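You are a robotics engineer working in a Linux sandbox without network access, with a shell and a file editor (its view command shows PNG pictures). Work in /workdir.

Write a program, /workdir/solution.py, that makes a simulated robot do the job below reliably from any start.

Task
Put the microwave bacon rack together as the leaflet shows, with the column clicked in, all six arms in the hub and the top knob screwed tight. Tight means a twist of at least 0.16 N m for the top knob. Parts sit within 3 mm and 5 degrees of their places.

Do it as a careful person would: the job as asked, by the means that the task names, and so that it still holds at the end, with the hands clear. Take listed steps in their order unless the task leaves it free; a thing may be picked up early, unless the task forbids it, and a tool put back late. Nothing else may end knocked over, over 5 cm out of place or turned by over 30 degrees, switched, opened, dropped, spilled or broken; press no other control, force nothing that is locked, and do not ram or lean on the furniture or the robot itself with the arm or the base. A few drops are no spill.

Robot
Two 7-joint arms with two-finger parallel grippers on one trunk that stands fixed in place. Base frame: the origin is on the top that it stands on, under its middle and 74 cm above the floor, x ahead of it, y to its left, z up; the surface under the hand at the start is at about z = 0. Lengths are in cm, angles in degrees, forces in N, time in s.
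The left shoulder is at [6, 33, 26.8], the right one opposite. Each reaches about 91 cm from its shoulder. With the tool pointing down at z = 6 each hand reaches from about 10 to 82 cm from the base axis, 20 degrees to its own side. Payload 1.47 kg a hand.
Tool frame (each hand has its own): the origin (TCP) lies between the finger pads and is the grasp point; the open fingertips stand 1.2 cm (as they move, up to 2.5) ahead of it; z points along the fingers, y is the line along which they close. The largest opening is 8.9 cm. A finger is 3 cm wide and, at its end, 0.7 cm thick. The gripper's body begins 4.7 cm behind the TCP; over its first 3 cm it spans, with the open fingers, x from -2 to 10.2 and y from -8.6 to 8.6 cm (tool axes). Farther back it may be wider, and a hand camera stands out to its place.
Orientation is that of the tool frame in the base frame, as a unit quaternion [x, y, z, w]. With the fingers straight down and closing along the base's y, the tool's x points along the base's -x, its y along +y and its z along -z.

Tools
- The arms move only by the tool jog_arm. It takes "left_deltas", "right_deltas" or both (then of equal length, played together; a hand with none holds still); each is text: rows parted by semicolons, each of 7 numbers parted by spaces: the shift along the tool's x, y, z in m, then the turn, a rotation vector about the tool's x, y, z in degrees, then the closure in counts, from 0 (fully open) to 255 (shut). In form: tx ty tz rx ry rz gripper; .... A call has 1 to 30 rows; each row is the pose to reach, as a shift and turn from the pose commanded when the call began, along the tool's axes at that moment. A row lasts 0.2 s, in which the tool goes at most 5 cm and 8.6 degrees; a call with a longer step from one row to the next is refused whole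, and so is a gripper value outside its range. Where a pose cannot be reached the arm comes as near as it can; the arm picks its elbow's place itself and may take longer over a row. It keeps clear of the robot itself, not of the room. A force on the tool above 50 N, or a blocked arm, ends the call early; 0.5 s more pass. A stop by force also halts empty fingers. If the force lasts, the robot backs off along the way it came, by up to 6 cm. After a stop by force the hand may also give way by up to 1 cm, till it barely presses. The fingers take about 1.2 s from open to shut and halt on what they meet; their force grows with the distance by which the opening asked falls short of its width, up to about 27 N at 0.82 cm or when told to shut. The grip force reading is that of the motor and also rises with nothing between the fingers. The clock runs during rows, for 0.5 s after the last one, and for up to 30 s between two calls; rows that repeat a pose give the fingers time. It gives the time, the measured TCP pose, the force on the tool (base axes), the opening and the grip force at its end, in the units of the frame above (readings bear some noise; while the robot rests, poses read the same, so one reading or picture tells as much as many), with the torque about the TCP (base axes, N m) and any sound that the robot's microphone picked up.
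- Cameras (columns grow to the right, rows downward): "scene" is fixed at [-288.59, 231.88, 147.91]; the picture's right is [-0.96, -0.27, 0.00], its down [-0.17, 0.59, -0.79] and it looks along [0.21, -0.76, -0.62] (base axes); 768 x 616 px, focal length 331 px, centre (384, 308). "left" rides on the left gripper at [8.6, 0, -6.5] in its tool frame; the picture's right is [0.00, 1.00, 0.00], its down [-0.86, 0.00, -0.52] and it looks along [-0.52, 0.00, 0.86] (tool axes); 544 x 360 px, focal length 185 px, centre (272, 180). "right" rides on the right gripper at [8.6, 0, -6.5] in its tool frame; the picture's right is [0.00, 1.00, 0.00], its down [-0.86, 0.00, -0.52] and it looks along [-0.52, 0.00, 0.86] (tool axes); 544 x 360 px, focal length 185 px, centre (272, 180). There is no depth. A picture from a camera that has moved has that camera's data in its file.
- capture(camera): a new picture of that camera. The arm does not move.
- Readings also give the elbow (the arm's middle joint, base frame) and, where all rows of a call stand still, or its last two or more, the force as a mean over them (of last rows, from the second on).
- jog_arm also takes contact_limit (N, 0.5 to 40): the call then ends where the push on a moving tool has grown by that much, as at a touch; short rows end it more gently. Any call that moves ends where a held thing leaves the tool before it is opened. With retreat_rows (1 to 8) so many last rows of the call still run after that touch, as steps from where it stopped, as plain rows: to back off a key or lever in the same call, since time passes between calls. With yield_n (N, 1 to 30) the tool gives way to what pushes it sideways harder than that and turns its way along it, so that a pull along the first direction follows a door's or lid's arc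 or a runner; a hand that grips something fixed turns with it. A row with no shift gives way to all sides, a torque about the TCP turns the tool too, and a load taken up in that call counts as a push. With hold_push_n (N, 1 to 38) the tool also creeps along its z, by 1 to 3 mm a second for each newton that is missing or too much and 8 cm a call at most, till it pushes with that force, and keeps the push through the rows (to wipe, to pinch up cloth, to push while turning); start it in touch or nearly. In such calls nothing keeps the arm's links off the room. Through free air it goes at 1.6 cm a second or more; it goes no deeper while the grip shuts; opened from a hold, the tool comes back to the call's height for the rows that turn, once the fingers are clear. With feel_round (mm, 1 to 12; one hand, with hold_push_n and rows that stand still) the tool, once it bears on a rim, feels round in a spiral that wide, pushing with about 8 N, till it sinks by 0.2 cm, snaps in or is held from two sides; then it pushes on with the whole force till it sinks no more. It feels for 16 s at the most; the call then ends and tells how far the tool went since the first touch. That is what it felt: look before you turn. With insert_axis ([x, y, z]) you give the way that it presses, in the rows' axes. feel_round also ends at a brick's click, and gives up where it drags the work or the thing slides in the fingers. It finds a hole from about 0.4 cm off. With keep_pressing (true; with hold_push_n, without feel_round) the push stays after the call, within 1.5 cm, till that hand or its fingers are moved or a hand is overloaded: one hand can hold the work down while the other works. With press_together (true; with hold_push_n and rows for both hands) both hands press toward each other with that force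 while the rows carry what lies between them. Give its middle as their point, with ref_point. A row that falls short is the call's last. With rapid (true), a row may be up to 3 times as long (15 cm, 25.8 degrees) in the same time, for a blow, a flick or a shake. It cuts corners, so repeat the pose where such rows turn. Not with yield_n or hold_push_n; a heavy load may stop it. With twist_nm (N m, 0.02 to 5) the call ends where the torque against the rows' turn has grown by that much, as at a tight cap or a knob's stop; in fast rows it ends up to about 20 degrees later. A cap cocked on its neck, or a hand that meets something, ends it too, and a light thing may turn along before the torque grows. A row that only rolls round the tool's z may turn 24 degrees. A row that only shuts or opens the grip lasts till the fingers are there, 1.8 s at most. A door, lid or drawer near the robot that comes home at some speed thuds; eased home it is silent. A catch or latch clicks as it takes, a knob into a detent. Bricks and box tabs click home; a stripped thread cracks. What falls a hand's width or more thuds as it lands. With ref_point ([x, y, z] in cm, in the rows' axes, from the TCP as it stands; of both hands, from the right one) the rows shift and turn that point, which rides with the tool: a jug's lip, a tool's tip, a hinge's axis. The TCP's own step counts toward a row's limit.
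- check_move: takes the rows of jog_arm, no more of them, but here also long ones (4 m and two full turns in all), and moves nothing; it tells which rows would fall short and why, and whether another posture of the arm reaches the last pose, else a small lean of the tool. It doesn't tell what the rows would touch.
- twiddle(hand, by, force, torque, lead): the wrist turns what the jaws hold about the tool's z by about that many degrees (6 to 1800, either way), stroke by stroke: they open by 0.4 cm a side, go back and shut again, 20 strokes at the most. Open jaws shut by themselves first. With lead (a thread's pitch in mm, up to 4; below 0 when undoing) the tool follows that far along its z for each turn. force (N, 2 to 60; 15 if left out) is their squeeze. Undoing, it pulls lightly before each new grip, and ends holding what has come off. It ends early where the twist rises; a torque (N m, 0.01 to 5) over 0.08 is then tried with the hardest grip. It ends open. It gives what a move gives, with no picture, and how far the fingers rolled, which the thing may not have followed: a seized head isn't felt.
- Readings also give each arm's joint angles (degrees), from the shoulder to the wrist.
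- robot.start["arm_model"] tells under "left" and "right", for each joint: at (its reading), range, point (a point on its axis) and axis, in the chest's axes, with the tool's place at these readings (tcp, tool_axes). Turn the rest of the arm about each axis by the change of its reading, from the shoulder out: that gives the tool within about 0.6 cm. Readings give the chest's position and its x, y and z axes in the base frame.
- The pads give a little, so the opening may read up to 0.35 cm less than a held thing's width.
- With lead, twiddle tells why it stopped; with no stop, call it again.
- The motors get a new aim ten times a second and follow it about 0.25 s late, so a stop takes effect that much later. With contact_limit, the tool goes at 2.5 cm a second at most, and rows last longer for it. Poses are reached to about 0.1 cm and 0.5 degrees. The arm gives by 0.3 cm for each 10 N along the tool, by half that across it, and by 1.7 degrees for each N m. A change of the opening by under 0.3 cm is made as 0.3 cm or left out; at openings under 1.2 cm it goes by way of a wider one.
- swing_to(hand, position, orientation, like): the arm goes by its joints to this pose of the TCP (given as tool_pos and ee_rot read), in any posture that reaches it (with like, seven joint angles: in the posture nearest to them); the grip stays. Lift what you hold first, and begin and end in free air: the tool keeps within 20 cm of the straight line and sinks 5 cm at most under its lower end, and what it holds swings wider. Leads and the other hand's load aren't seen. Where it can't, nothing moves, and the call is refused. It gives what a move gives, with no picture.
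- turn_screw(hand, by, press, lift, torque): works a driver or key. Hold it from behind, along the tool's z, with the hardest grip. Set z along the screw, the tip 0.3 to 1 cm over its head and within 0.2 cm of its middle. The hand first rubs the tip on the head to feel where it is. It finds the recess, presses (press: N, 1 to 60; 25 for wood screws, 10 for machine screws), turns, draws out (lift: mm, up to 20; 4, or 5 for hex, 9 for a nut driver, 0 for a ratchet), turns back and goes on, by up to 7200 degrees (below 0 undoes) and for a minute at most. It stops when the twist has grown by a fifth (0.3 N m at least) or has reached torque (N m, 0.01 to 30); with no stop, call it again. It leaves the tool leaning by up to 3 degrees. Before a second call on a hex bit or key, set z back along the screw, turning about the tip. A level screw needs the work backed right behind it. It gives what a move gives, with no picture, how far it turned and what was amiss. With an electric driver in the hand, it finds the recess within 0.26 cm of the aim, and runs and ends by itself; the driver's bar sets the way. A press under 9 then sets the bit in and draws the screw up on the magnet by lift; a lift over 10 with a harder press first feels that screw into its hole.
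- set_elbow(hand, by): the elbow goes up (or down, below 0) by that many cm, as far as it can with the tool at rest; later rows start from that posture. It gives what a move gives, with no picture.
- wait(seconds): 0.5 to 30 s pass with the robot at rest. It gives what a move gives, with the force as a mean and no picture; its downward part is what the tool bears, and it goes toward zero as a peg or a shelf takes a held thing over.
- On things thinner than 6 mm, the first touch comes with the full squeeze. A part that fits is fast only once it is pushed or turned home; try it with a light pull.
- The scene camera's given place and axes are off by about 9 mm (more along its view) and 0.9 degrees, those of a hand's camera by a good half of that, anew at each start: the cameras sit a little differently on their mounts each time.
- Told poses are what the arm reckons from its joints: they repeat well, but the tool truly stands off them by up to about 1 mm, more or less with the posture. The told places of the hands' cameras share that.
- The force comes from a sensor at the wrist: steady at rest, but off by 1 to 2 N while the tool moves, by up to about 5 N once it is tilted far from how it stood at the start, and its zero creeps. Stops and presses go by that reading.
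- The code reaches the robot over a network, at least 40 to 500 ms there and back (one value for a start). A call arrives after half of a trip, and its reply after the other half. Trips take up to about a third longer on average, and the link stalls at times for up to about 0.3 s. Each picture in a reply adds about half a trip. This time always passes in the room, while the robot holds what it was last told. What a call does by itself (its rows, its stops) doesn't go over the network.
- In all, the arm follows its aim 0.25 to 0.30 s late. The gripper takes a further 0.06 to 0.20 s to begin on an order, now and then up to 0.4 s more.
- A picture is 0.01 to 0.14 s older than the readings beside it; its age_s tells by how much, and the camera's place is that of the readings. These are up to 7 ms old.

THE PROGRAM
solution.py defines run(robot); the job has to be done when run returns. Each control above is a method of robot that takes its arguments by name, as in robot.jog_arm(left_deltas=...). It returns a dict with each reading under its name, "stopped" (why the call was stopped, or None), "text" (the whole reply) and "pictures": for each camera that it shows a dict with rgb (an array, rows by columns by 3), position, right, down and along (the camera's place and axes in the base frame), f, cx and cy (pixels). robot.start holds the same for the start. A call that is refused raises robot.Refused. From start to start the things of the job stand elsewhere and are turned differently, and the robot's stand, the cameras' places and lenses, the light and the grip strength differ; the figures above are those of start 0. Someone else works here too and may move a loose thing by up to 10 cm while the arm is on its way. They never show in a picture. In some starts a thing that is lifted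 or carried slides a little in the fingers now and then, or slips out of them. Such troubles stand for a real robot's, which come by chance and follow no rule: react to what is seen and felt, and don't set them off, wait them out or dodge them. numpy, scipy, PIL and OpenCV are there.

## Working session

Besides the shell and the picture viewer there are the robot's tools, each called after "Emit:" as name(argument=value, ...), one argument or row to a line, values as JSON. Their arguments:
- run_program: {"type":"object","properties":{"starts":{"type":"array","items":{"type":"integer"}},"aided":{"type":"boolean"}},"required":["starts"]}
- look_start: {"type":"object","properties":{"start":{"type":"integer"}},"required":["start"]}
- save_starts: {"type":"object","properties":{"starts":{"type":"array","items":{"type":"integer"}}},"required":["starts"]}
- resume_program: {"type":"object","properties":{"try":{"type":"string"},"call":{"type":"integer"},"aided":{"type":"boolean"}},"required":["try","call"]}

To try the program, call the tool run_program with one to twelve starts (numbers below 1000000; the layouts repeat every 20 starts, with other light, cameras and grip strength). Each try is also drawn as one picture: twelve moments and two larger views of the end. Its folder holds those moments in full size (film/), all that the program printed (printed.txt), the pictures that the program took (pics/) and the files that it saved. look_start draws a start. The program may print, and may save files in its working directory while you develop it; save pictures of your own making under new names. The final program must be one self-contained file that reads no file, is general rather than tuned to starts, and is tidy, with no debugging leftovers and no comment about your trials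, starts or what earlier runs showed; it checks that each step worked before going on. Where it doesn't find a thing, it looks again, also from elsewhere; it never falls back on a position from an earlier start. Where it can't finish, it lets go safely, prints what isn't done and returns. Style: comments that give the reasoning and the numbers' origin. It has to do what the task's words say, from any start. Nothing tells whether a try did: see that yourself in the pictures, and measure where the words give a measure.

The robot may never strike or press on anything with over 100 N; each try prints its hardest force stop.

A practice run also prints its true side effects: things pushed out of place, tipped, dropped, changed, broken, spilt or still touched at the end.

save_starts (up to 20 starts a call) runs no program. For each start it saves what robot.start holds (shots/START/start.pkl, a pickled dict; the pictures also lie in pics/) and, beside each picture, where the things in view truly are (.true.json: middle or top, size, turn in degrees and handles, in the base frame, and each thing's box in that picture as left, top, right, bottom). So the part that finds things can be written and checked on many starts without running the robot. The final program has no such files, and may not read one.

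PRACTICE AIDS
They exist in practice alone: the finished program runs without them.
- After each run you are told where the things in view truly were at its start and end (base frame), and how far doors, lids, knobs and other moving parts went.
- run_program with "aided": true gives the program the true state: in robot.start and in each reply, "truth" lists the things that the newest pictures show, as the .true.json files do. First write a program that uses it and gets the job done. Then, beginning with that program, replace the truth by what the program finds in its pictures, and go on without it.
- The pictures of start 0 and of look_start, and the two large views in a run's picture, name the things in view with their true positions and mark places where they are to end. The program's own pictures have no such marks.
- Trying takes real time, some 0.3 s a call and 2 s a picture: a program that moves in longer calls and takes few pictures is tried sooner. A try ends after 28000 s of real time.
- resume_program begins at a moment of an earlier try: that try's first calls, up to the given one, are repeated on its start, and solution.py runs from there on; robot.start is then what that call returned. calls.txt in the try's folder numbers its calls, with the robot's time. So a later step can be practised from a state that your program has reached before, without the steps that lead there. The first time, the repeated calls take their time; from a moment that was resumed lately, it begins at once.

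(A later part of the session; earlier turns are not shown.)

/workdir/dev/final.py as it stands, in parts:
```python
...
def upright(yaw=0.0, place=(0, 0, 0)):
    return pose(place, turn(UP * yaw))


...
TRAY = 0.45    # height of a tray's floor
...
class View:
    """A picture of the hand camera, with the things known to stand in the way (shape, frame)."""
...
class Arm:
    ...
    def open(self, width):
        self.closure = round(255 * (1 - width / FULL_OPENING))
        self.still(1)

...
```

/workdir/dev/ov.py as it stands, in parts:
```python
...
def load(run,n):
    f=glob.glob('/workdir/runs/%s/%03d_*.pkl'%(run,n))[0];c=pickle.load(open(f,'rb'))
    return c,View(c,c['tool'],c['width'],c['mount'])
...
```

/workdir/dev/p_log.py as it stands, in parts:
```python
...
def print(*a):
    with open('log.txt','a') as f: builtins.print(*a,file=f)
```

```bash
cd /workdir && cat dev/f_arm.py && cat dev/f_log.py && cat dev/mk.sh && cat dev/ov.py dev/sub.py dev/cnt.py
```

```text
# ---------------------------------------------------------------- moving

FULL_OPENING = 8.88
WRIST = 24.7   # from the wrist's middle to the TCP


class Arm:
    """One arm of the robot, with its latest readings."""

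    def __init__(self, robot, side):
        self.robot, self.side = robot, side
        start = robot.start
        model = start["arm_model"][side]
        chest = pose(start["chest position"], np.array(start["chest axes"]).T)
        self.home = np.array(model["at"], float)
        self.limits = np.array(model["range"], float)
        self.pivots = apply(chest, model["point"])
        self.axes = np.array(model["axis"]) @ chest[:3, :3].T
        self.axes /= np.linalg.norm(self.axes, axis=1)[:, None]
        self.home_tool = chest @ pose(model["tcp"], np.array(model["tool_axes"]).T)
        self.closure, self.clicked = 0, False
        self.note(start)

    def note(self, reply):
        def reading(name):
            return np.array(reply[f"{self.side}_{name}"], float)
        self.tool = pose(reading("tool_pos"), Rotation.from_quat(reading("ee_rot")).as_matrix())
        self.joints, self.force, self.torque = reading("joint angles"), reading("contact_force"), reading("ft_torque")
        self.width, self.stopped = float(reading("width")), reply.get("stopped")
        self.clicked |= any(line.startswith("heard") and ("snap" in line or "click" in line)
                            for line in reply.get("text", "").splitlines())

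    def forward(self, joints):
        """The tool's frame and the joints' pivots and axes at these angles."""
        frame, pivots, axes = np.eye(4), [], []
        for pivot, axis, angle in zip(self.pivots, self.axes, joints - self.home):
            pivots.append(apply(frame, pivot))
            axes.append(frame[:3, :3] @ axis)
            frame = frame @ nudge([0, 0, 0, *axis * angle], pivot)
        return frame @ self.home_tool, np.array(pivots), np.array(axes)

    def bearing(self, place):
        return math.degrees(math.atan2(*(place[:2] - self.pivots[0, :2])[::-1]))

    def reach(self, place):
        return np.linalg.norm(place[:2] - self.pivots[0, :2])

    def easy_heading(self, place):
        """With the camera on the far side, the wrist's roll is in the middle of its range."""
        return self.bearing(place) + 180

    def solve(self, tool, lean):
        """Joint angles for a tool pose, with the elbow so many cm beside the arm's upright plane; or None."""
        bearing = self.bearing(tool[:3, 3] - WRIST * tool[:3, 2])
        beside = turn(UP * bearing)[:, 1]
        joints = np.array([-bearing, -12, 0, 125, 0, 60, wrap(heading_of(tool) - bearing - 180)])
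        for _ in range(80):  # damped Newton steps; 30 cm weigh as much as one radian
            now, pivots, axes = self.forward(joints)
            error = np.r_[(tool - now)[:3, 3] / 30, np.radians(turn_vector(tool[:3, :3] @ now[:3, :3].T)),
                          (lean - (pivots[3] - pivots[0]) @ beside) / 30]
            if np.abs(error).max() < 2e-4:
                if abs(wrap(joints[2])) > 90:  # the same posture, with the upper arm not rolled over
                    joints[:3] = joints[0] + 180, -joints[1], joints[2] + 180
                joints[[0, 2, 6]] = wrap(joints[[0, 2, 6]])
                return joints
            elbow = np.cross(axes, pivots[3] - pivots) @ beside * (np.arange(7) < 3)
            jacobian = np.c_[np.cross(axes, now[:3, 3] - pivots) / 30, axes, elbow / 30].T
            step = np.linalg.solve(jacobian.T @ jacobian + 1e-3 * np.eye(7), jacobian.T @ error)
            joints += np.degrees(step * min(1, 0.3 / np.abs(step).max()))
        return None

    def posture(self, tool):
        """The most upright posture that leaves every joint, above all the wrist's roll, some room; or None."""
        best, most = None, 0
        for lean in (0, 4, -4, 8, -8, 12, -12, 16, -16):
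            joints = self.solve(tool, lean)
            if joints is not None:
                room = np.minimum(joints - self.limits[:, 0], self.limits[:, 1] - joints)
                room = min(room[6] - 8, room.min())
                if room > 8:
                    return joints
                if room > most:
                    best, most = joints, room
        return best

    def swing(self, joints, tool=None):
        tool = self.forward(np.array(joints, float))[0] if tool is None else tool
        self.note(self.robot.swing_to(hand=self.side, position=tool[:3, 3].tolist(),
                                      orientation=Rotation.from_matrix(tool[:3, :3]).as_quat().tolist(),
                                      like=[float(angle) for angle in joints]))

    def dip(self, joints):
        """How far the tool would sink under its lower end in a swing to these angles."""
        heights = [self.forward(way)[0][2, 3] for way in np.linspace(self.joints, joints, 9)]
        return min(heights[0], heights[-1]) - min(heights)

    def swing_level(self, joints, tool):
        """From or to a leaning posture a swing may dip or be refused; then it goes by the upright ones at both ends."""
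        if self.dip(joints) < 1:
            with suppress(self.robot.Refused):
                return self.swing(joints, tool)
        for end, roll in ((self.tool, self.joints[6]), (tool, joints[6])):
            straight = self.solve(end, 0)
            if straight is not None:
                self.swing([*straight[:6], roll])
        self.swing(joints, tool)

    def send(self, steps, **options):
        """One jog; each step is a shift (cm) and a turn in the tool's axes."""
        rows = "; ".join(" ".join(f"{value:.5f}" for value in (*shift / 100, *spin)) + f" {self.closure}"
                         for shift, spin in steps)
        self.note(self.robot.jog_arm(**{self.side + "_deltas": rows}, **options))

    def move(self, goal, step=4.5, rest=1, **options):
        """Straight to the goal, in rows within the limits of 5 cm and 8.6 degrees, with rows of rest at the end."""
        for _ in range(5):
            change = inverse(self.tool) @ goal
            shift, angles = change[:3, 3], turn_vector(change[:3, :3])
            count = max(1, math.ceil(np.linalg.norm(shift) / step), math.ceil(np.linalg.norm(angles) / 8))
            parts = [min(1, k / count) for k in range(1, count + rest + 1)]
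            self.send([(shift * part, angles * part) for part in parts[:30]], **options)
            if count <= 30 or self.stopped:
                return

    def miss(self, goal):
        return np.linalg.norm((goal - self.tool)[:3, 3])

    def settle(self, goal):
        """One move ends within about 1 mm of its goal; a few more bring that to 0.3 mm."""
        for _ in range(4):
            self.move(goal)
            if self.stopped or self.miss(goal) < 0.03:
                return

    def roll(self, angle, step=23.0, **options):
        count = math.ceil(abs(angle) / step)
        self.send([(np.zeros(3), UP * angle * k / count) for k in range(1, count + 1)], **options)

    def still(self, rows, **options):
        self.send([(np.zeros(3), np.zeros(3))] * rows, **options)

    def press(self, newtons, rows, **options):
        """Pushes straight down, however the tool leans."""
        self.still(rows, hold_push_n=newtons, insert_axis=(-self.tool[2, :3]).tolist(), **options)

    def unload(self, zero):
        """Takes a push off again (the arm gives 0.3 mm a newton), or the hand would jump as it opens."""
        for _ in range(3):
            push = self.force[2] - zero
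            if push < 2.5:
                return
            self.send([(self.tool[2, :3] * 0.03 * push, np.zeros(3))] * 2)

    def open(self, width):
        self.closure = round(255 * (1 - width / FULL_OPENING))
        self.still(1)

    def shut(self):
        self.open(0)




import pickle,builtins,time as _t
np.set_printoptions(precision=2,suppress=True,linewidth=190)
def log(*a):
    with open('log.txt','a') as f: builtins.print(*a,file=f)
def fm(x):
    if isinstance(x,np.ndarray) and x.shape==(4,4): return '<%.2f %.2f %.2f y%.1f t%.1f>'%(*x[:3,3],yaw_of(x) if x[2,2]>0 else heading_of(x),np.degrees(np.arccos(min(1,abs(x[2,2])))))
    if isinstance(x,Part): return x.name
    if isinstance(x,(View,Shape,Group,Job,Arm)): return ''
    if isinstance(x,np.ndarray) and x.size>9: return '..'
    if isinstance(x,(list,tuple)): return '('+' '.join(filter(None,map(fm,x[:7])))+')'
    if isinstance(x,(float,np.floating)): return '%.2f'%x
    return str(x)
DEPTH=[0];SHOT=[0];J=[None]
def trace(owner,name,after=None,head=False):
    fn=getattr(owner,name) if owner else globals()[name]
    def w(*a,**k):
        if head: log(' '*DEPTH[0]+'>'+name,fm(a))
        DEPTH[0]+=1
        try: r=fn(*a,**k)
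        except Exception as e:
            DEPTH[0]-=1;log(' '*DEPTH[0]+'!'+name,repr(e));raise
        DEPTH[0]-=1
        if not head: log(' '*DEPTH[0]+name,fm(a),k or '','->',fm(r),after(a[0]) if after else '')
        return r
    setattr(owner,name,w) if owner else globals().__setitem__(name,w)
def st(a):
    a=getattr(a,'arm',a);return '%s F%s T%.2f w%.2f %s'%(fm(a.tool),a.force.round(1),a.torque[2],a.width,'STOP' if a.stopped else '')
_look=Job.look
def look(self):
    r=self.robot.capture(camera='left');c=dict(r['pictures']['left']);c['rgb']=np.array(c['rgb']);import inspect
    name=inspect.stack()[1].function;c.update(name=name,joints=self.arm.joints,tool=self.arm.tool.copy(),width=self.arm.width,truth=r.get('truth'),mount=self.mount,rack=self.rack,twist=self.twist,grip=self.grip,held=self.held and self.held.name,placed=[(p.name,f) for p,f in self.placed])
    pickle.dump(c,open('%03d_%s.pkl'%(SHOT[0],name),'wb'));log(' '*DEPTH[0]+'pic %d'%SHOT[0]);SHOT[0]+=1
    view=View(c,self.arm.tool,self.arm.width,self.mount)
    if self.held: view.blockers.append((self.held.shape,view.tool@self.grip))
    return view
Job.look=look
_note=Arm.note
def note(self,reply):
    _note(self,reply)
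    for l in reply.get('text','').splitlines():
        if l.startswith('heard') or (l.startswith('stopped') and 'as much as was asked' not in l and 'torque grew' not in l) or 'first touch' in l: log('   TEXT',l[:200])
Arm.note=note
for n in('fit','centre_hub','tighten','search','find_rack_again','turn_hub','withdraw'): trace(Job,n,head=True)
for n in('take','square_up','lower','stroke','line_up'): trace(Job,n,st)
trace(Job,'sight_turn',lambda j:fm(j.rack))
for n in('inspect','sight_knob'): trace(Job,n,lambda j:'twist %.1f'%j.twist)
trace(Arm,'press',st)
_dip=Arm.dip
def dip(self,j):
    d=_dip(self,j)
    if d>0.7: log('   DIP %.1f'%d,self.joints,j)
    return d
Arm.dip=dip
for n in('in_hand','calibrate','find'): trace(None,n)
_measure=measure
def measure(views,shape,guess,span,yaws=(0,)):
    r=_measure(views,shape,guess,span,yaws)
    if len(views)==1: log(' '*DEPTH[0]+'measure',fm(r[0]),'moved %.2f %.1f fit %.2f'%(apart(r[0],guess),yaw_of(inverse(guess)@r[0]),r[1]))
    return r

_run=run
def run(robot):
    _run(robot)
    import glob
    T=pickle.load(open(sorted(glob.glob('*.pkl'))[-1],'rb'))['truth']
    if not T: return
    g=lambda n:[x for x in T if x['name']==n]
    if not g('drip dish'): return print('VERDICT no dish in the last picture')
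    d=g('drip dish')[0];out=[]
    for n,z in(('round grate',2.0),('rack column',10.8),('rack hub',15.8),('splatter shield',17.6),('top knob',21.1)):
        for x in g(n): out.append('%s %.2f/%.1f/t%d'%(n.split()[1][:3],np.hypot(*np.subtract(x['centre'],d['centre'])[:2]),x['centre'][2]-z,x['tilt']))
    A=g('rack arm');e=[np.linalg.norm(np.subtract(x['centre'],d['centre'])-[*(4.9*turn(UP*(d['yaw']+60*round((x['yaw']-d['yaw'])/60)))[:2,0]),14.5]) for x in A]
    s='VERDICT %s | %d arms off %.2f tilt %d | hub yaw %s'%(' '.join(out),len(A),max(e or [9]),max([x['tilt'] for x in A] or [99]),[wrap(x['yaw']-d['yaw'],60) for x in g('rack hub')])
    print(s);log(s)
cd /workdir; cat dev/f_head.py dev/f_vision.py dev/f_arm.py dev/f_job.py > dev/final.py
if [ "$1" = final ]; then cp dev/final.py solution.py; else cat dev/final.py dev/f_log.py > solution.py; fi
python -c "exec(open('/workdir/solution.py').read())" && wc -l solution.py
import sys,pickle,glob,numpy as np,cv2
exec(open('/workdir/dev/final.py').read())
from PIL import Image, ImageDraw
np.set_printoptions(precision=2,suppress=True,linewidth=190)
PARTS={p.name:p for p in (DISH,GRATE,COLUMN,HUB,ARM,SHIELD,KNOB)}
def fm(x): return '<%.2f %.2f %.2f y%.1f t%.1f>'%(*x[:3,3],yaw_of(x) if x[2,2]>0 else heading_of(x),np.degrees(np.arccos(min(1,abs(x[2,2])))))
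def load(run,n):
    f=glob.glob('/workdir/runs/%s/%03d_*.pkl'%(run,n))[0];c=pickle.load(open(f,'rb'))
    return c,View(c,c['tool'],c['width'],c['mount'])
def zoom(c,view,items,centre=None,half=(60,50),sc=6,gain=1.0):
    if centre is None: centre=np.vstack([view.edges(s,f)[1] for s,f,*_ in items[:1]]).mean(0)
    x0,y0=int(centre[0]-half[0]),int(centre[1]-half[1])
    rgb=np.clip((c['rgb']/255.)**(1/gain)*255,0,255).astype(np.uint8)
    im=Image.fromarray(rgb).crop((x0,y0,x0+2*half[0],y0+2*half[1])).resize((2*half[0]*sc,2*half[1]*sc),Image.BICUBIC)
    d=ImageDraw.Draw(im)
    for k,(s,f) in enumerate(items):
        for p in view.edges(s,f)[1]:
            x,y=(p[0]-x0+.5)*sc,(p[1]-y0+.5)*sc
            d.ellipse((x-1,y-1,x+1,y+1),fill=[(0,255,0),(0,160,255),(255,255,0),(255,0,255)][k%4])
    return im.rotate(180)
def save(ims,cols,name='dev/o.png'):
    w=max(i.width for i in ims);h=max(i.height for i in ims)
    W=Image.new('RGB',(w*cols,h*((len(ims)+cols-1)//cols)))
    for k,i in enumerate(ims): W.paste(i,(w*(k%cols),h*(k//cols)))
    W.save('/workdir/'+name)
def sub(f,a,b):
    s=open('/workdir/dev/'+f).read(); assert s.count(a)==1,(f,a,s.count(a)); open('/workdir/dev/'+f,'w').write(s.replace(a,b))
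def between(f,a,b,new):
    s=open('/workdir/dev/'+f).read(); i=s.index(a); j=s.index(b,i); open('/workdir/dev/'+f,'w').write(s[:i]+new+s[j:])
import sys,re
for d in sys.argv[1:]:
    L=open(d+'/log.txt').read().splitlines();fit='';out=[];n=0;low=[]
    for l in L+['>end']:
        s=l.strip()
        if l.startswith('>'):
            if fit.startswith('>fit') and (n>('column' in fit) or len(low)>1): out.append('%s:%dp%s'%(fit[6:-1].replace(' ',''),n,'' if len(low)<2 else str(low)))
            fit=s;n=0;low=[]
        if s.startswith('press'): n+=1
        m=re.search(r'^lower.*-> (\S+)',s)
        if m: low.append(float(m[1]))
        if s.startswith('!') or s.startswith('>search') or s.startswith('>find_rack') or s.startswith('>turn_hub') or s.startswith('>sight_turn'): out.append(s[:60])
    c=[re.findall(r'<(\S+ \S+ \S+) .* (\S+)\) *$',l.split('->')[1])[0] for l in L if l.startswith('calibrate')]
    print(d[5:],c,' '.join(out))
```

```bash
cd /workdir && wc dev/f_job.py && sed -n 1,330p dev/f_job.py
```

```text
  473  2965 24038 dev/f_job.py
# ---------------------------------------------------------------- the job

HIGH = 28      # TCP height for crossing the table: what hangs in the hand then clears the column's tip (20.8)
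TOUCH = 4      # N; twice what the wrist's sensor is off while it moves
SLIDE = 0.8    # a part that stops less than this over its seat has only slid in the fingers; every rim lies higher
SURE = 0.35    # a fit under this is what chance edges give
TIGHT = 0.27   # N m: the 0.16 asked for, the thread's friction (0.03) and a margin for the sensor
# Places (x, y, heading) from which the camera, 30 cm up, takes in the table; then others, from other sides.
LOOKOUTS = (((33, 20, 180), (30, 42, 180), (28, -8, 200)),
            ((40, 48, 200), (40, 15, 160), (36, -14, 160), (28, 55, 250), (22, -16, 120)))


class Job:
    def __init__(self, robot):
        self.robot, self.arm, self.mount = robot, Arm(robot, "left"), MOUNT
        self.waiting = {}                      # part: frames at which such parts were last seen
        self.rack = None                       # the dish's frame
        self.placed = [(DISH, pose())]         # what the rack holds, with the frames in it
        self.twist = 0.0                       # the hub's turn on the column, where it has 6 degrees of play each way
        self.held = self.grip = self.taken_at = None

    # -- getting about

    def check_grip(self):
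        if self.held and self.arm.width < self.held.width - 0.5:
            part, self.held = self.held, None
            raise Lost(f"the {part.name} has left the fingers")

    def go(self, goal, **options):
        self.arm.move(goal, **options)
        if self.arm.stopped:
            self.arm.still(3)  # if a part has dropped out, the fingers need a moment to show it
        self.check_grip()
        if self.arm.miss(goal) > 1:
            raise Trouble(f"the hand stopped {self.arm.miss(goal):.1f} cm short of {goal[:3, 3].round(1)}")

    def rise(self):
        """Up to the crossing height. Beyond 64 cm the arm reaches that high only by drawing in."""
        arm = self.arm
        if arm.tool[2, 3] < HIGH - 1:
            beyond = max(0, arm.reach(arm.tool[:3, 3]) - 64)
            if beyond and arm.tool[2, 3] < 11:
                self.go(at_height(arm.tool, 11))
            self.go(shifted(at_height(arm.tool, HIGH), -beyond * turn(UP * arm.bearing(arm.tool[:3, 3]))[:, 0]))

    def travel(self, goal):
        """Swings over to the goal, or as near as the arm reaches, in a posture with room to work in."""
        arm = self.arm
        self.rise()
        for short in range(0, 16, 2):
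            near = shifted(goal, -short * turn(UP * arm.bearing(goal[:3, 3]))[:, 0])
            joints = arm.posture(near)
            if joints is not None:
                arm.swing_level(joints, near)
                return self.go(near)
        raise Trouble(f"the arm does not reach {goal[:3, 3].round(1)}")

    def look(self):
        picture = self.robot.capture(camera="left")["pictures"]["left"]
        view = View(picture, self.arm.tool, self.arm.width, self.mount)
        if self.held:
            view.blockers.append((self.held.shape, view.tool @ self.grip))
        return view

    def survey(self, lookouts):
        views = []
        for x, y, heading in lookouts:
            self.travel(hand_down([x, y, HIGH + 2 + (self.held is COLUMN) * 8], heading))
            views.append(self.look())
        return views

    def search(self, part, count=1):
        for lookouts in 2 * LOOKOUTS:
            frames = find(self.survey(lookouts), part, count)
            if frames:
                return frames
        raise Trouble(f"no {part.name} is to be seen standing on the table")

    # -- the rack

    def members(self, wanted):
        return [(part.shape, upright(self.twist * (part in (HUB, ARM))) @ frame)
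                for part, frame in self.placed if wanted(part.name)]

    def sight_rack(self, view, names, span):
        """Measures the rack by the parts named, with the others in the way; tells whether they were there."""
        known = view.blockers
        view.blockers = known + [(shape, self.rack @ frame) for shape, frame in self.members(lambda name: name not in names)]
        by_hub = names == ARM.meets
        frame, fit = measure([view], Group(self.members(lambda name: name in names)), self.rack, span,
                             about(8, 1) if by_hub else [0])
        view.blockers = known
        if fit < SURE or apart(frame, self.rack) > 1:
            return False
        self.twist += by_hub * yaw_of(inverse(self.rack) @ frame)
        self.rack = upright(yaw_of(self.rack), frame[:3, 3])
        return True

    def sight_turn(self):
        """Measures the dish's turn from three sides: by its socket or, once that is filled, by all that it holds."""
        arm, place, slips = self.arm, self.rack[:3, 3], []
        empty = all(part in (DISH, GRATE) for part, _ in self.placed)
        shape = SOCKET if empty else Group(self.members(lambda name: True))
        period = 360 if any(part is ARM for part, _ in self.placed) else 60
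        z = max(16, (6 if empty else 24) + (self.grip[2, 3] if self.held else 3))
        self.travel(hand_down(place + UP * max(z, HIGH), arm.easy_heading(place)))
        for side in (-80, 0, 80):  # the hand stands back, so that a held part does not hide the middle
            self.go(hand_down(place + UP * z, arm.easy_heading(place) + side) @ pose([-3 * bool(self.held), 0, 0]))
            view = self.look()
            dish, fit = measure([view], RIM, self.rack, 0.8)
            if fit > SURE:
                seen, _ = measure([view], shape, dish, 0.2, about(period / 2, 3))
                seen, _ = refine([view], shape, seen, (0.3, 0.3, 0, 0, 0, 100))
                slips.append(yaw_of(inverse(self.rack) @ seen))
        if slips:  # else it has gone, which the next look for its place will show
            self.rack = self.rack @ upright(slips[0] + np.median(wrap(np.array(slips) - slips[0], period)))

    def find_rack_again(self):
        self.rack = upright(yaw_of(self.rack), self.search(DISH)[0][:3, 3])
        if self.held is not GRATE:  # which hides the socket and fits at any turn
            self.sight_turn()

    def seat(self, part, pocket=0):
        return self.rack @ upright(60 * pocket + self.twist * (part is ARM)) @ pose(part.seat)

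    # -- the steps

    def prepare(self):
        """Clears the right arm away, finds the parts and learns how the camera sits."""
        right = Arm(self.robot, "right")
        right.swing([12, -10, 0, 110, 0, 60, -90])  # up over its own side first, then out
        right.swing([30, -10, 0, 40, 0, 60, -90])
        if right.stopped:
            raise Trouble("the right arm could not be moved out of the way")
        for lookouts in 2 * LOOKOUTS:
            views = self.survey(lookouts)
            (dish, score), = spot(views, DISH, 1)  # by colour alone: outlines don't fit until the mount is known
            if score > 0.3:
                self.rack = dish
                close = self.circle(dish)
                in_sight = [view for view in views if len(view.edges(RIM, dish)[0]) > 60]
                change, self.rack, fit = calibrate(close + in_sight, dish)
                if fit > 0.2:  # the arm's errors leave 0.4 or more; a dish moved between two pictures, under 0.1
                    self.mount = MOUNT @ change
                    for view in views:
                        view.camera = view.tool @ self.mount
                    self.waiting = {part: find(views, part, 6 if part is ARM else 1)
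                                    for part in (GRATE, COLUMN, HUB, ARM, SHIELD, KNOB)}
                    return
        raise Trouble("the dish is not to be seen")

    def circle(self, dish):
        """Pictures of the dish from all sides and from two heights, which tell the mount's shift from its tilt."""
        place, views = dish[:3, 3], []
        for z, side in ((HIGH, -120), (16, -120), (HIGH, 120), (16, 120), (16, 0)):
            goal = hand_down(place + UP * z, self.arm.easy_heading(place) + side)
            (self.travel if z == HIGH else self.go)(goal)
            views.append(self.look())
        return views

    def grasp(self, part, frame):
        """The tool's frame for taking a part."""
        arm, place = self.arm, apply(frame, part.pinch)
        heading = arm.easy_heading(place)
        if part is ARM:
            heading = yaw_of(frame)  # the camera then looks at the peg
        if part is COLUMN:
            heading += wrap(yaw_of(frame) + 30 - heading, 60)  # the pads on two flats
        # Low down, the elbow can't fold enough to bring the wrist within 23.5 cm of the shoulder: the hand leans.
        # The grate is also set down low, so it needs the lean there too.
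        reach = min(arm.reach(place), arm.reach(self.rack[:3, 3]) if part is GRATE else math.inf)
        lean = max(0, 23.5 - reach) / WRIST * (place[2] < 8)
        tool = hand_down(place + UP * 1.5 * lean, heading, math.degrees(math.asin(lean)))  # a tip's corner dips by 1.5
        return shifted(tool, -PINCH * tool[:3, 2])

    def take(self, part, frame):
        """Closes in on a part, looking again at each stage, and grips it."""
        arm = self.arm
        self.travel(at_height(self.grasp(part, frame), max(HIGH, frame[2, 3] + 12)))
        arm.open(part.opening)
        for _ in range(4):
            above = self.look()
            seen, fit = measure([above], part.shape, frame, 3, all_yaws(part))
            if not above.shows(part, seen, fit):
                raise Lost(f"the {part.name} is no longer at {frame[:2, 3].round(1)}")
            goal, moved, frame = self.grasp(part, seen), apart(seen, frame), seen
            if arm.tool[2, 3] < goal[2, 3] + 9 and moved < 0.5:
                break
            self.go(shifted(goal, UP * (8 if part is COLUMN else 5)))  # the tips just over the part
        self.go(shifted(goal, UP * 0.3), contact_limit=2 * TOUCH, rest=0)
        arm.settle(goal)
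        arm.shut()
        if part is COLUMN:
            self.square_up()
        if abs(arm.width - part.width) > 0.4:
            arm.open(part.opening)
            raise Lost(f"the fingers did not close on the {part.name}")
        # The pads have centred the part and turned its flats to them; it still stands at its known height.
        if part in (ARM, COLUMN):
            frame = frame @ upright(wrap(heading_of(arm.tool) + 30 * (part is COLUMN) - yaw_of(frame), 60))
        view = self.look()
        seen, _ = measure([view], part.shape, frame, 0.3, about(5, 1) if part in (GRATE, HUB) else [0])
        if part is ARM:  # in one view, an error in the hand's height (up to 3 mm) looks like a shift along the arm
            both, _ = refine([above, view], ARM.shape, frame, (0.5, 0.5, 0.5, 0, 0, 0))
            seen = both @ pose([0, (inverse(both) @ seen)[1, 3], 0])
        self.held, self.grip, self.taken_at = part, inverse(arm.tool) @ seen, arm.tool

    def square_up(self):
        """The column's hexagon is too faint to give its turn well; held on its corners, it reads too wide."""
        arm, way = self.arm, 1
        for _ in range(4):
            before = arm.width
            if not COLUMN.width + 0.05 < before < 1.8:
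                break
            arm.open(2.4)
            off = 30 - math.degrees(math.acos(min(1, before / (COLUMN.width / math.cos(math.pi / 6)))))
            arm.roll(way * min(off, 15), 5)
            arm.shut()
            way *= -1 if arm.width > before - 0.02 else 1

    def aim(self, part, pocket, held):
        """The tool's frame with the held part in its seat; of the part's like turns, the easiest for the wrist."""
        seat = self.seat(part, pocket)
        if part is not ARM:
            wanted = wrap(self.arm.easy_heading(seat[:3, 3]) - heading_of(seat @ inverse(held)))
            seat = seat @ upright(wanted - (wrap(wanted, part.period) if part.period else 0))
        return seat @ inverse(held)

    def look_past(self, part, span):
        """One picture of both the held part and the rack: the part's frame in the tool's, or None if the rack has gone."""
        view = self.look()
        view.blockers.pop()
        held = in_hand(view, part, self.grip)
        view.blockers.append((part.shape, view.tool @ held))
        return held if self.sight_rack(view, part.meets, span) else None

    def line_up(self, part, pocket):
        """Brings the held part just over its seat and gives the tool's frame for it seated."""
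        for _ in range(3):
            goal = self.aim(part, pocket, self.grip)
            self.travel(at_height(goal, max(HIGH, goal[2, 3] + part.lead + 3)))
            held = self.look_past(part, 3)
            if held is not None:
                self.go(shifted(self.aim(part, pocket, held), UP * (part.lead + 1.2)))
                held = self.look_past(part, 0.4)
            if held is not None:
                goal = self.aim(part, pocket, held)
                self.arm.settle(shifted(goal, UP * (part.lead + 0.3)))
                return goal
            self.find_rack_again()
        raise Trouble("the rack is not to be made out")

    def lower(self, goal):
        """Down at 1 cm a second; gives the height left. Where a chamfer pushes the part aside, the hand follows."""
        arm, zero = self.arm, self.arm.force
        for _ in range(6):
            arm.move(at_height(arm.tool, goal[2, 3] - SLIDE), step=0.2, rest=0, contact_limit=TOUCH)
            self.check_grip()
            if arm.tool[2, 3] < goal[2, 3] + 0.3:
                break
            arm.press(1.5 * TOUCH, 4)
            *aside, push = arm.force - zero
            if math.hypot(*aside) > 1:
                arm.move(shifted(arm.tool, 0.07 * np.r_[aside, 0] / math.hypot(*aside)))
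            elif push > TOUCH:
                break
        return arm.tool[2, 3] - goal[2, 3]

    def insert(self, part, pocket):
        arm = self.arm
        for attempt in range(5):
            goal = self.line_up(part, pocket)
            zero, arm.clicked = arm.force[2], False
            left = self.lower(goal)
            if attempt and left > SLIDE:  # a second look did not help either
                arm.press(2 * TOUCH, 5, feel_round=3)
                arm.unload(zero)
                left = self.lower(goal)
            home = -0.65 < left < SLIDE  # if it sinks deeper, there is nothing under it
            if home and part is COLUMN:
                for newtons in (24, 30, 36):  # push fits take up to 30 N
                    if not arm.clicked:
                        arm.press(newtons, 8)
                home = arm.clicked
            arm.unload(zero)
            if home:
                return
            self.go(at_height(arm.tool, goal[2, 3] + part.lead + 1.2))
            if part in (COLUMN, HUB):  # their hexagons may be turned against their seats
                self.sight_turn()
        raise Trouble(f"the {part.name} does not go home")

    def release(self):
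        part, self.held = self.held, None
        self.arm.open(part.opening)
        self.go(shifted(self.arm.tool, UP * 6))

    def inspect(self, part, pocket):
        """Where the part stands on the line over its seat, and how high over it."""
        view = self.look()
        if not (part is not ARM and self.sight_rack(view, ("dish",), 0.6) or self.sight_rack(view, part.meets, 0.6)):
            self.find_rack_again()
            self.travel(at_height(self.aim(part, pocket, self.grip), HIGH + 2))
            view = self.look()
            self.sight_rack(view, part.meets, 0.6)
        view.blockers += [(shape, self.rack @ frame) for shape, frame in self.members(lambda name: name == "column")]
        seat = self.seat(part, pocket) @ (DROOP if part is ARM else pose())
        yaws = about(8, 1) if part in (GRATE, HUB) else [0]
        frame = scan([view], part.shape, turned(seat, yaws), grid([0], [0], np.arange(-0.1, part.lead + 0.3, 0.05)))
        frame, fit = refine([view], part.shape, frame, (0.1, 0.1, 0.4, 0, 0, 3 * (len(yaws) > 1)))
        if not view.shows(part, frame, fit):
            raise Lost(f"the {part.name} is not in its place")
        return frame, frame[2, 3] - seat[2, 3]

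    def fit(self, part, pocket=0):
        """Fetches a part and seats it; one that has got away is looked for, one that sits high is seated anew."""
        frame, trouble = self.waiting[part].pop(0) if self.waiting[part] else None, None
        for _ in range(4):
            try:
                if frame is None:
                    frame, *self.waiting[part] = self.search(part, 6 if part is ARM else 1)
                self.take(part, frame)
                try:
                    self.insert(part, pocket)
                    self.release()
                except Lost:  # it may have dropped into its seat
                    self.arm.open(part.opening)
                    self.travel(at_height(self.aim(part, pocket, self.grip), HIGH + 2))
                frame, height = self.inspect(part, pocket)
            except Lost as lost:
```

```bash
cd /workdir && sed -n 331,700p dev/f_job.py
```

```text
                frame, trouble = None, lost
                continue
            if self.arm.clicked if part is COLUMN else height < 0.3:  # seen from above, a column's height is vague
                in_rack = inverse(self.rack) @ frame
                if part is HUB:
                    self.twist = wrap(yaw_of(in_rack), 60)
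                nominal = upright(60 * pocket) @ pose(part.seat) @ (DROOP if part is ARM else pose())
                self.placed.append((part, in_rack if part is GRATE else nominal))
                return
            trouble = Trouble(f"the {part.name} stays {height:.1f} cm over its seat")
        raise trouble

    def centre_hub(self):
        """Putting the arms in turns the hub within its play; 3.5 degrees would shift an arm's middle by 3 mm."""
        arm, grate = self.arm, dict(self.placed)[GRATE]
        for attempt in range(4):
            place = self.rack[:3, 3]
            self.travel(hand_down(place + UP * HIGH, arm.easy_heading(place)))
            view = self.look()
            if not self.sight_rack(view, ARM.meets, 3):
                self.find_rack_again()
                continue
            for part, frame in self.placed:
                if part is ARM:
                    coloured, area = view.paint(ARM, self.rack @ upright(self.twist) @ frame)
                    if coloured < 0.4 * area:
                        raise Trouble("an arm has come out of the hub")
            # The dish may have turned a little too; the grate's spokes show that.
            view.blockers += [(shape, self.rack @ frame) for shape, frame in self.members(lambda name: name != "grate")]
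            seen, _ = measure([view], GRATE.shape, self.rack @ grate, 0.3, about(10, 1))
            slip = yaw_of(inverse(self.rack @ grate) @ seen)
            self.rack, self.twist = self.rack @ upright(slip), self.twist - slip
            if abs(self.twist) < 1 + 0.5 * attempt:
                return
            pocket = round(wrap(arm.easy_heading(place) - yaw_of(self.rack)) / 60)
            self.turn_hub(self.seat(ARM, pocket) @ DROOP)
        raise Trouble(f"the hub stays turned by {self.twist:.0f} degrees")

    def turn_hub(self, handle):
        arm, goal = self.arm, self.grasp(ARM, handle)
        self.go(shifted(goal, UP * 6))
        arm.open(ARM.opening)
        self.go(shifted(goal, UP * 0.3), contact_limit=2 * TOUCH, rest=0)
        arm.settle(goal)
        arm.shut()
        arm.settle(self.rack @ upright(-self.twist) @ inverse(self.rack) @ arm.tool)
        arm.open(ARM.opening)
        self.twist = 0.0

    def sight_knob(self):
        place = self.rack[:3, 3]
        self.travel(hand_down(place + UP * 30, self.arm.easy_heading(place)))
        view = self.look()
        if not self.sight_rack(view, KNOB.meets, 3):
            self.find_rack_again()
            return None
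        frame = scan([view], KNOB.shape, [self.seat(KNOB)], grid([0], [0], np.arange(-1.2, 0.6, 0.05)))
        frame, fit = refine([view], KNOB.shape, frame, (0.05, 0.05, 0.4, 0, 0, 0))
        if fit < SURE:
            raise Trouble("the knob has come off the column")
        return frame

    def stroke(self, z, sense, step):
        """Grips the knob at this height and turns it by 300 degrees or till it resists; tells whether it is tight.

        The push of 12 N keeps the dish from turning along and lets the hand follow the thread.
        """
        arm, place = self.arm, self.rack[:3, 3]
        start = hand_down(place + UP * z, arm.easy_heading(place) + 150 * sense)
        for part_way in (0, 150 * sense):  # by way of the middle, as the wrist can't go round the back
            self.go(hand_down(place + UP * max(z, min(arm.tool[2, 3], z + 6)), arm.easy_heading(place) + part_way), rest=0)
        arm.settle(start)
        zero = arm.force[2]
        arm.shut()
        if abs(arm.width - KNOB.width) > 0.4:
            arm.open(KNOB.opening)
            raise Trouble("the fingers did not close on the knob")
        arm.still(3, hold_push_n=12)
        idle = arm.torque[2]
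        arm.roll(300 * sense, step, hold_push_n=12, **({"twist_nm": 0.12} if sense > 0 else {}))
        if arm.stopped and sense > 0:
            for _ in range(20):  # it stiffens by about 0.05 N m in each of these steps
                if arm.torque[2] - idle > TIGHT:
                    break
                arm.roll(4, 2, hold_push_n=12)
        tight = arm.torque[2] - idle > TIGHT
        arm.unload(zero)
        arm.open(KNOB.opening)
        return tight

    def tighten(self):
        grip_height = KNOB.pinch[2] + PINCH + 0.05
        for _ in range(4):
            knob = self.sight_knob()
            if knob is None:
                continue
            z = min(knob[2, 3], KNOB.seat[2]) + grip_height
            bottom = KNOB.seat[2] - THREAD + grip_height
            for _ in range(10):
                near_end = z < bottom + 0.25  # slower then, as the stop comes 0.25 s late
                tight = self.stroke(z, 1, 12 if near_end else 23)
                if tight:
                    break
                z = max(bottom, z - LEAD * 300 / 360)
            knob = self.sight_knob()
            if tight and knob is not None:
                if knob[2, 3] < KNOB.seat[2] - THREAD + 0.35:
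                    return
                for _ in range(2):  # tight but high: it has run on askew, so it is undone and started anew
                    self.stroke(z, -1, 12)
        raise Trouble("the knob does not come tight on the shield")

    def withdraw(self):
        """Leaves nothing in the hand and the hand clear; a part still held goes back to where it was taken."""
        if self.held:
            self.travel(at_height(self.taken_at, HIGH))
            self.go(shifted(self.taken_at, UP * 4))
            self.lower(self.taken_at)
            self.release()
        self.rise()


def run(robot):
    job = Job(robot)
    steps = [("finding the parts", job.prepare)]
    steps += [("the grate", partial(job.fit, GRATE)), ("measuring the socket", job.sight_turn)]
    steps += [(f"the {part.name}", partial(job.fit, part)) for part in (COLUMN, HUB)]
    # Opposite pockets follow each other, as the loose hub would tip under arms on one side.
    steps += [(f"arm {k + 1}", partial(job.fit, ARM, pocket)) for k, pocket in enumerate((0, 3, 1, 4, 2, 5))]
    steps += [("centring the hub", job.centre_hub)]
    steps += [(f"the {part.name}", partial(job.fit, part)) for part in (SHIELD, KNOB)]
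    steps += [("tightening the knob", job.tighten)]
    try:
        while steps:
            steps[0][1]()
            steps.pop(0)
        print("The rack is together and the knob is tight.")
    except (Trouble, robot.Refused) as trouble:
        print(f"Stopped: {trouble}. Not done: {', '.join(name for name, _ in steps)}.")
    try:
        job.withdraw()
    except (Trouble, robot.Refused) as trouble:
        print(f"The hand could not be taken clear: {trouble}.")
```

```bash
cd /workdir && ls runs | tr '\n' ' '; echo; ls runs/027_start56 | head -50; head -40 runs/027_start56/log.txt; ls shots | tr '\n' ' '; python - <<'E'
import pickle
c=pickle.load(open('/workdir/runs/027_start56/000_survey.pkl','rb'))
for t in c['truth']: print(t)
E
```

```text
002_start0 003_start1 004_start1 005_start1 006_start1 007_start1 008_start1 009_start1 010_start1 011_start1 012_start15 013_start1 014_start1 015_start1 016_start1 017_start0 017_start2 018_start3 018_start4 018_start5 018_start6 018_start7 018_start8 019_start17 019_start9 020_start10 020_start11 020_start12 020_start13 020_start14 020_start15 020_start16 020_start18 020_start19 021_start0 022_start21 022_start22 022_start23 022_start24 022_start25 022_start26 022_start27 022_start28 023_start25 024_start23 024_start25 024_start29 024_start30 024_start31 024_start32 024_start33 024_start34 024_start35 024_start36 024_start37 024_start38 025_start37 025_start39 025_start40 025_start41 025_start42 025_start43 025_start44 025_start45 025_start46 025_start47 025_start48 025_start49 026_start42 026_start43 026_start49 027_start43 027_start50 027_start51 027_start52 027_start53 027_start54 027_start55 027_start56 027_start57 027_start58 027_start59 027_start60 
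000_survey.pkl
001_survey.pkl
002_survey.pkl
003_circle.pkl
004_circle.pkl
005_circle.pkl
006_circle.pkl
007_circle.pkl
008_take.pkl
009_take.pkl
010_take.pkl
011_look_past.pkl
012_look_past.pkl
013_inspect.pkl
014_sight_turn.pkl
015_sight_turn.pkl
016_sight_turn.pkl
017_take.pkl
018_take.pkl
019_take.pkl
020_look_past.pkl
021_look_past.pkl
022_inspect.pkl
023_take.pkl
024_take.pkl
025_take.pkl
026_look_past.pkl
027_look_past.pkl
028_inspect.pkl
029_take.pkl
030_take.pkl
031_take.pkl
032_look_past.pkl
033_look_past.pkl
034_inspect.pkl
035_take.pkl
036_take.pkl
037_take.pkl
038_look_past.pkl
039_look_past.pkl
040_inspect.pkl
041_take.pkl
042_take.pkl
043_take.pkl
044_look_past.pkl
045_look_past.pkl
046_inspect.pkl
047_take.pkl
048_survey.pkl
049_survey.pkl
pic 0
pic 1
pic 2
pic 3
pic 4
pic 5
pic 6
pic 7
calibrate (() <26.00 25.00 0.00 y0.0 t0.0>)  -> (<0.15 -0.56 -0.04 y-0.3 t0.4> <26.80 24.95 0.00 y-22.4 t0.0> 0.92) 
find (() grate 1)  -> (<36.10 58.75 0.45 y-0.0 t0.0>) 
find (() column 1)  -> (<40.97 43.93 0.45 y-28.3 t0.0>) 
find (() hub 1)  -> (<30.50 44.69 0.45 y-29.8 t0.0>) 
find (() arm 6)  -> (<25.92 -15.45 0.45 y-85.8 t0.0> <29.90 -15.10 0.45 y-85.8 t0.0> <21.94 -15.79 0.45 y-85.5 t0.0> <47.71 14.19 0.00 y84.2 t0.0> <10.04 -34.31 0.45 y60.8 t0.0>) 
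find (() shield 1)  -> (<30.67 -0.70 0.45 y0.0 t0.0>) 
find (() knob 1)  -> (<23.36 51.47 0.45 y0.0 t0.0>) 
>fit (grate)
  pic 8
  measure <36.11 58.68 0.45 y-0.2 t0.0> moved 0.07 -0.1 fit 0.95
  pic 9
  measure <36.08 58.63 0.45 y-0.1 t0.0> moved 0.06 0.0 fit 0.87
  pic 10
  measure <36.06 58.59 0.45 y-0.1 t0.0> moved 0.04 0.0 fit 0.82
 take (grate <36.10 58.75 0.45 y-0.0 t0.0>)  -> None <36.16 58.69 3.88 y-139.8 t2.5> F[0.  0.4 0.6] T0.00 w4.60 
  pic 11
  in_hand (grate <0.01 0.02 3.43 y-139.7 t2.5>)  -> <0.02 0.02 3.43 y-139.6 t2.5> 
  measure <26.80 24.97 0.00 y-22.4 t0.0> moved 0.02 0.0 fit 0.95
  pic 12
  in_hand (grate <0.01 0.02 3.43 y-139.7 t2.5>)  -> <0.02 0.02 3.42 y-139.5 t2.6> 
  measure <26.77 24.93 0.00 y-22.4 t0.0> moved 0.05 0.0 fit 0.73
 line_up (grate 0)  -> <26.91 24.92 4.22 y168.1 t2.6> <26.84 24.98 6.79 y168.0 t2.2> F[ 0.1  0.  -0.4] T0.00 w4.60 
 lower (<26.91 24.92 4.22 y168.1 t2.6>)  -> 0.02 <26.89 24.95 4.24 y168.1 t2.2> F[0.  0.3 0.3] T-0.02 w4.60 STOP
  pic 13
  measure <26.78 24.94 0.00 y-22.4 t0.0> moved 0.01 0.0 fit 0.92
 inspect (grate 0)  -> (<26.78 24.98 0.82 y-23.1 t0.0> 0.02) twist 0.0
 pic 14
 measure <26.81 24.93 0.00 y-22.4 t0.0> moved 0.03 0.0 fit 0.96
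 measure <26.80 24.94 0.00 y-22.4 t0.0> moved 0.01 0.0 fit 1.00
 pic 15
 measure <26.78 24.96 0.00 y-22.4 t0.0> moved 0.02 0.0 fit 0.98
 measure <26.77 24.97 0.00 y-22.2 t0.0> moved 0.01 0.2 fit 1.00
0 1 10 11 12 13 14 15 16 17 18 19 2 3 4 5 6 7 8 9 {'name': 'drip dish', 'centre': [26.8, 24.9, 1.5], 'size': [19.0, 19.0, 3.0], 'yaw': 157.0, 'tilt': 0, 'foot_top_z': [0.0, 3.0]}
{'name': 'round grate', 'centre': [36.1, 58.7, 1.7], 'size': [15.8, 15.8, 2.4], 'yaw': -90.0, 'tilt': 0, 'foot_top_z': [0.4, 2.9]}
{'name': 'rack hub', 'centre': [30.5, 44.7, 2.2], 'size': [5.5, 5.6, 3.5], 'yaw': -90.0, 'tilt': 0, 'foot_top_z': [0.4, 3.9]}
{'name': 'rack arm', 'centre': [41.9, -14.2, 2.1], 'size': [6.6, 1.0, 3.4], 'yaw': -85.0, 'tilt': 0, 'foot_top_z': [0.4, 3.8]}
{'name': 'rack arm', 'centre': [37.9, -14.5, 2.1], 'size': [6.6, 1.0, 3.4], 'yaw': -85.0, 'tilt': 0, 'foot_top_z': [0.4, 3.8]}
{'name': 'rack arm', 'centre': [33.9, -14.9, 2.1], 'size': [6.6, 1.0, 3.4], 'yaw': -85.0, 'tilt': 0, 'foot_top_z': [0.4, 3.8]}
{'name': 'rack arm', 'centre': [29.9, -15.2, 2.1], 'size': [6.6, 1.0, 3.4], 'yaw': -85.0, 'tilt': 0, 'foot_top_z': [0.4, 3.8]}
{'name': 'rack arm', 'centre': [26.0, -15.5, 2.1], 'size': [6.6, 1.0, 3.4], 'yaw': -85.0, 'tilt': 0, 'foot_top_z': [0.4, 3.8]}
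{'name': 'rack arm', 'centre': [22.0, -15.9, 2.1], 'size': [6.6, 1.0, 3.4], 'yaw': -85.0, 'tilt': 0, 'foot_top_z': [0.4, 3.8]}
{'name': 'splatter shield', 'centre': [30.7, -0.8, 2.5], 'size': [18.4, 18.4, 4.2], 'yaw': -85.0, 'tilt': 0, 'foot_top_z': [0.4, 4.6]}
{'name': 'rack column', 'centre': [41.0, 44.0, 10.4], 'size': [2.2, 2.2, 19.9], 'yaw': -90.0, 'tilt': 0, 'foot_top_z': [0.4, 20.3]}
{'name': 'top knob', 'centre': [23.3, 51.5, 1.8], 'size': [3.2, 3.2, 2.8], 'yaw': -90.0, 'tilt': 0, 'foot_top_z': [0.4, 3.2]}
{'name': 'bacon rack leaflet', 'centre': [58.8, 29.5, 13.3], 'size': [42.0, 19.3, 26.5], 'yaw': -96.0, 'tilt': 0, 'foot_top_z': [0.0, 26.5]}
{'name': 'second bacon rack tray', 'centre': [31.1, -5.4, 1.0], 'size': [29.0, 26.0, 2.0], 'yaw': -85.0, 'tilt': 0, 'foot_top_z': [0.0, 2.0]}
{'name': 'first bacon rack tray', 'centre': [32.5, 53.5, 1.3], 'size': [29.0, 26.0, 2.5], 'yaw': -90.0, 'tilt': 0, 'foot_top_z': [0.0, 2.6]}
```

```bash
cd /workdir && export OMP_NUM_THREADS=1 OPENBLAS_NUM_THREADS=1; ls shots/16 shots/16/pics; cat > dev/ds.py <<'E'
exec(open('/workdir/dev/ov.py').read())
import json,re,os
def layout(n):
    out={}
    for f in glob.glob('/workdir/shots/%d/pics/*.true.json'%(n%20)):
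        d=json.load(open(f));d=d if isinstance(d,list) else d.get('things',d)
        for t in d: out[(t['name'],tuple(t['centre']))]=t
    return list(out.values())
def surveys(lo=18):
    seen={}
    for d in sorted(glob.glob('/workdir/runs/0*_start*')):
        r,n=map(int,re.findall(r'(\d+)_start(\d+)',d)[0])
        if r>=lo and len(glob.glob(d+'/00[012]_survey.pkl'))==3 and glob.glob(d+'/012_*.pkl'): seen[n]=d
    for n,d in sorted(seen.items()):
        mount=pickle.load(open(glob.glob(d+'/012_*.pkl')[0],'rb'))['mount']
        cs=[pickle.load(open(f,'rb')) for f in sorted(glob.glob(d+'/00[012]_survey.pkl'))]
        yield n,d,cs,[View(c,c['tool'],c['width'],mount) for c in cs]
def arms(T): return [upright(t['yaw'],[*t['centre'][:2],TRAY]) for t in T if t['name']=='rack arm']
E
python - <<'E'
exec(open('/workdir/dev/ds.py').read())
for t in layout(56): print(t)
print([n for n,*_ in surveys()])
E
```

```text
shots/16:
pics
start.pkl

shots/16/pics:
000_left.json
000_left.png
000_left.true.json
000_right.json
000_right.png
000_right.true.json
000_scene.json
000_scene.png
000_scene.true.json
{'name': 'drip dish', 'centre': [26.8, 24.9, 1.5], 'size': [19.0, 19.0, 3.0], 'yaw': 157.0, 'tilt': 0, 'foot_top_z': [0.0, 3.0], 'box': [192, 0, 321, 113]}
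{'name': 'round grate', 'centre': [36.1, 58.7, 1.7], 'size': [15.8, 15.8, 2.4], 'yaw': -90.0, 'tilt': 0, 'foot_top_z': [0.4, 2.9], 'box': [396, 58, 493, 149]}
{'name': 'rack hub', 'centre': [30.5, 44.7, 2.2], 'size': [5.5, 5.6, 3.5], 'yaw': -90.0, 'tilt': 0, 'foot_top_z': [0.4, 3.9], 'box': [357, 54, 397, 93]}
{'name': 'rack arm', 'centre': [41.9, -14.2, 2.1], 'size': [6.6, 1.0, 3.4], 'yaw': -85.0, 'tilt': 0, 'foot_top_z': [0.4, 3.8], 'box': [35, 137, 85, 150]}
{'name': 'rack arm', 'centre': [37.9, -14.5, 2.1], 'size': [6.6, 1.0, 3.4], 'yaw': -85.0, 'tilt': 0, 'foot_top_z': [0.4, 3.8], 'box': [18, 117, 73, 130]}
{'name': 'rack arm', 'centre': [33.9, -14.9, 2.1], 'size': [6.6, 1.0, 3.4], 'yaw': -85.0, 'tilt': 0, 'foot_top_z': [0.4, 3.8], 'box': [0, 94, 58, 106]}
{'name': 'rack arm', 'centre': [29.9, -15.2, 2.1], 'size': [6.6, 1.0, 3.4], 'yaw': -85.0, 'tilt': 0, 'foot_top_z': [0.4, 3.8], 'box': [0, 67, 42, 78]}
{'name': 'rack arm', 'centre': [26.0, -15.5, 2.1], 'size': [6.6, 1.0, 3.4], 'yaw': -85.0, 'tilt': 0, 'foot_top_z': [0.4, 3.8], 'box': [0, 35, 24, 46]}
{'name': 'splatter shield', 'centre': [30.7, -0.8, 2.5], 'size': [18.4, 18.4, 4.2], 'yaw': -85.0, 'tilt': 0, 'foot_top_z': [0.4, 4.6], 'box': [31, 3, 165, 133]}
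{'name': 'rack column', 'centre': [41.0, 44.0, 10.4], 'size': [2.2, 2.2, 19.9], 'yaw': -90.0, 'tilt': 0, 'foot_top_z': [0.4, 20.3], 'box': [354, 132, 429, 192]}
{'name': 'top knob', 'centre': [23.3, 51.5, 1.8], 'size': [3.2, 3.2, 2.8], 'yaw': -90.0, 'tilt': 0, 'foot_top_z': [0.4, 3.2], 'box': [425, 0, 458, 31]}
{'name': 'second bacon rack tray', 'centre': [31.1, -5.4, 1.0], 'size': [29.0, 26.0, 2.0], 'yaw': -85.0, 'tilt': 0, 'foot_top_z': [0.0, 2.0], 'box': [0, 0, 188, 157]}
{'name': 'bacon rack leaflet', 'centre': [58.8, 29.5, 13.3], 'size': [42.0, 19.3, 26.5], 'yaw': -96.0, 'tilt': 0, 'foot_top_z': [0.0, 26.5], 'box': [165, 163, 405, 349]}
{'name': 'first bacon rack tray', 'centre': [32.5, 53.5, 1.3], 'size': [29.0, 26.0, 2.5], 'yaw': -90.0, 'tilt': 0, 'foot_top_z': [0.0, 2.6], 'box': [328, 0, 544, 156]}
[0, 21, 22, 23, 24, 25, 26, 27, 28, 29, 30, 31, 32, 33, 34, 35, 36, 37, 38, 39, 40, 41, 42, 43, 44, 45, 46, 47, 48, 49, 50, 51, 52, 53, 54, 55, 56, 57, 58, 59, 60]
```

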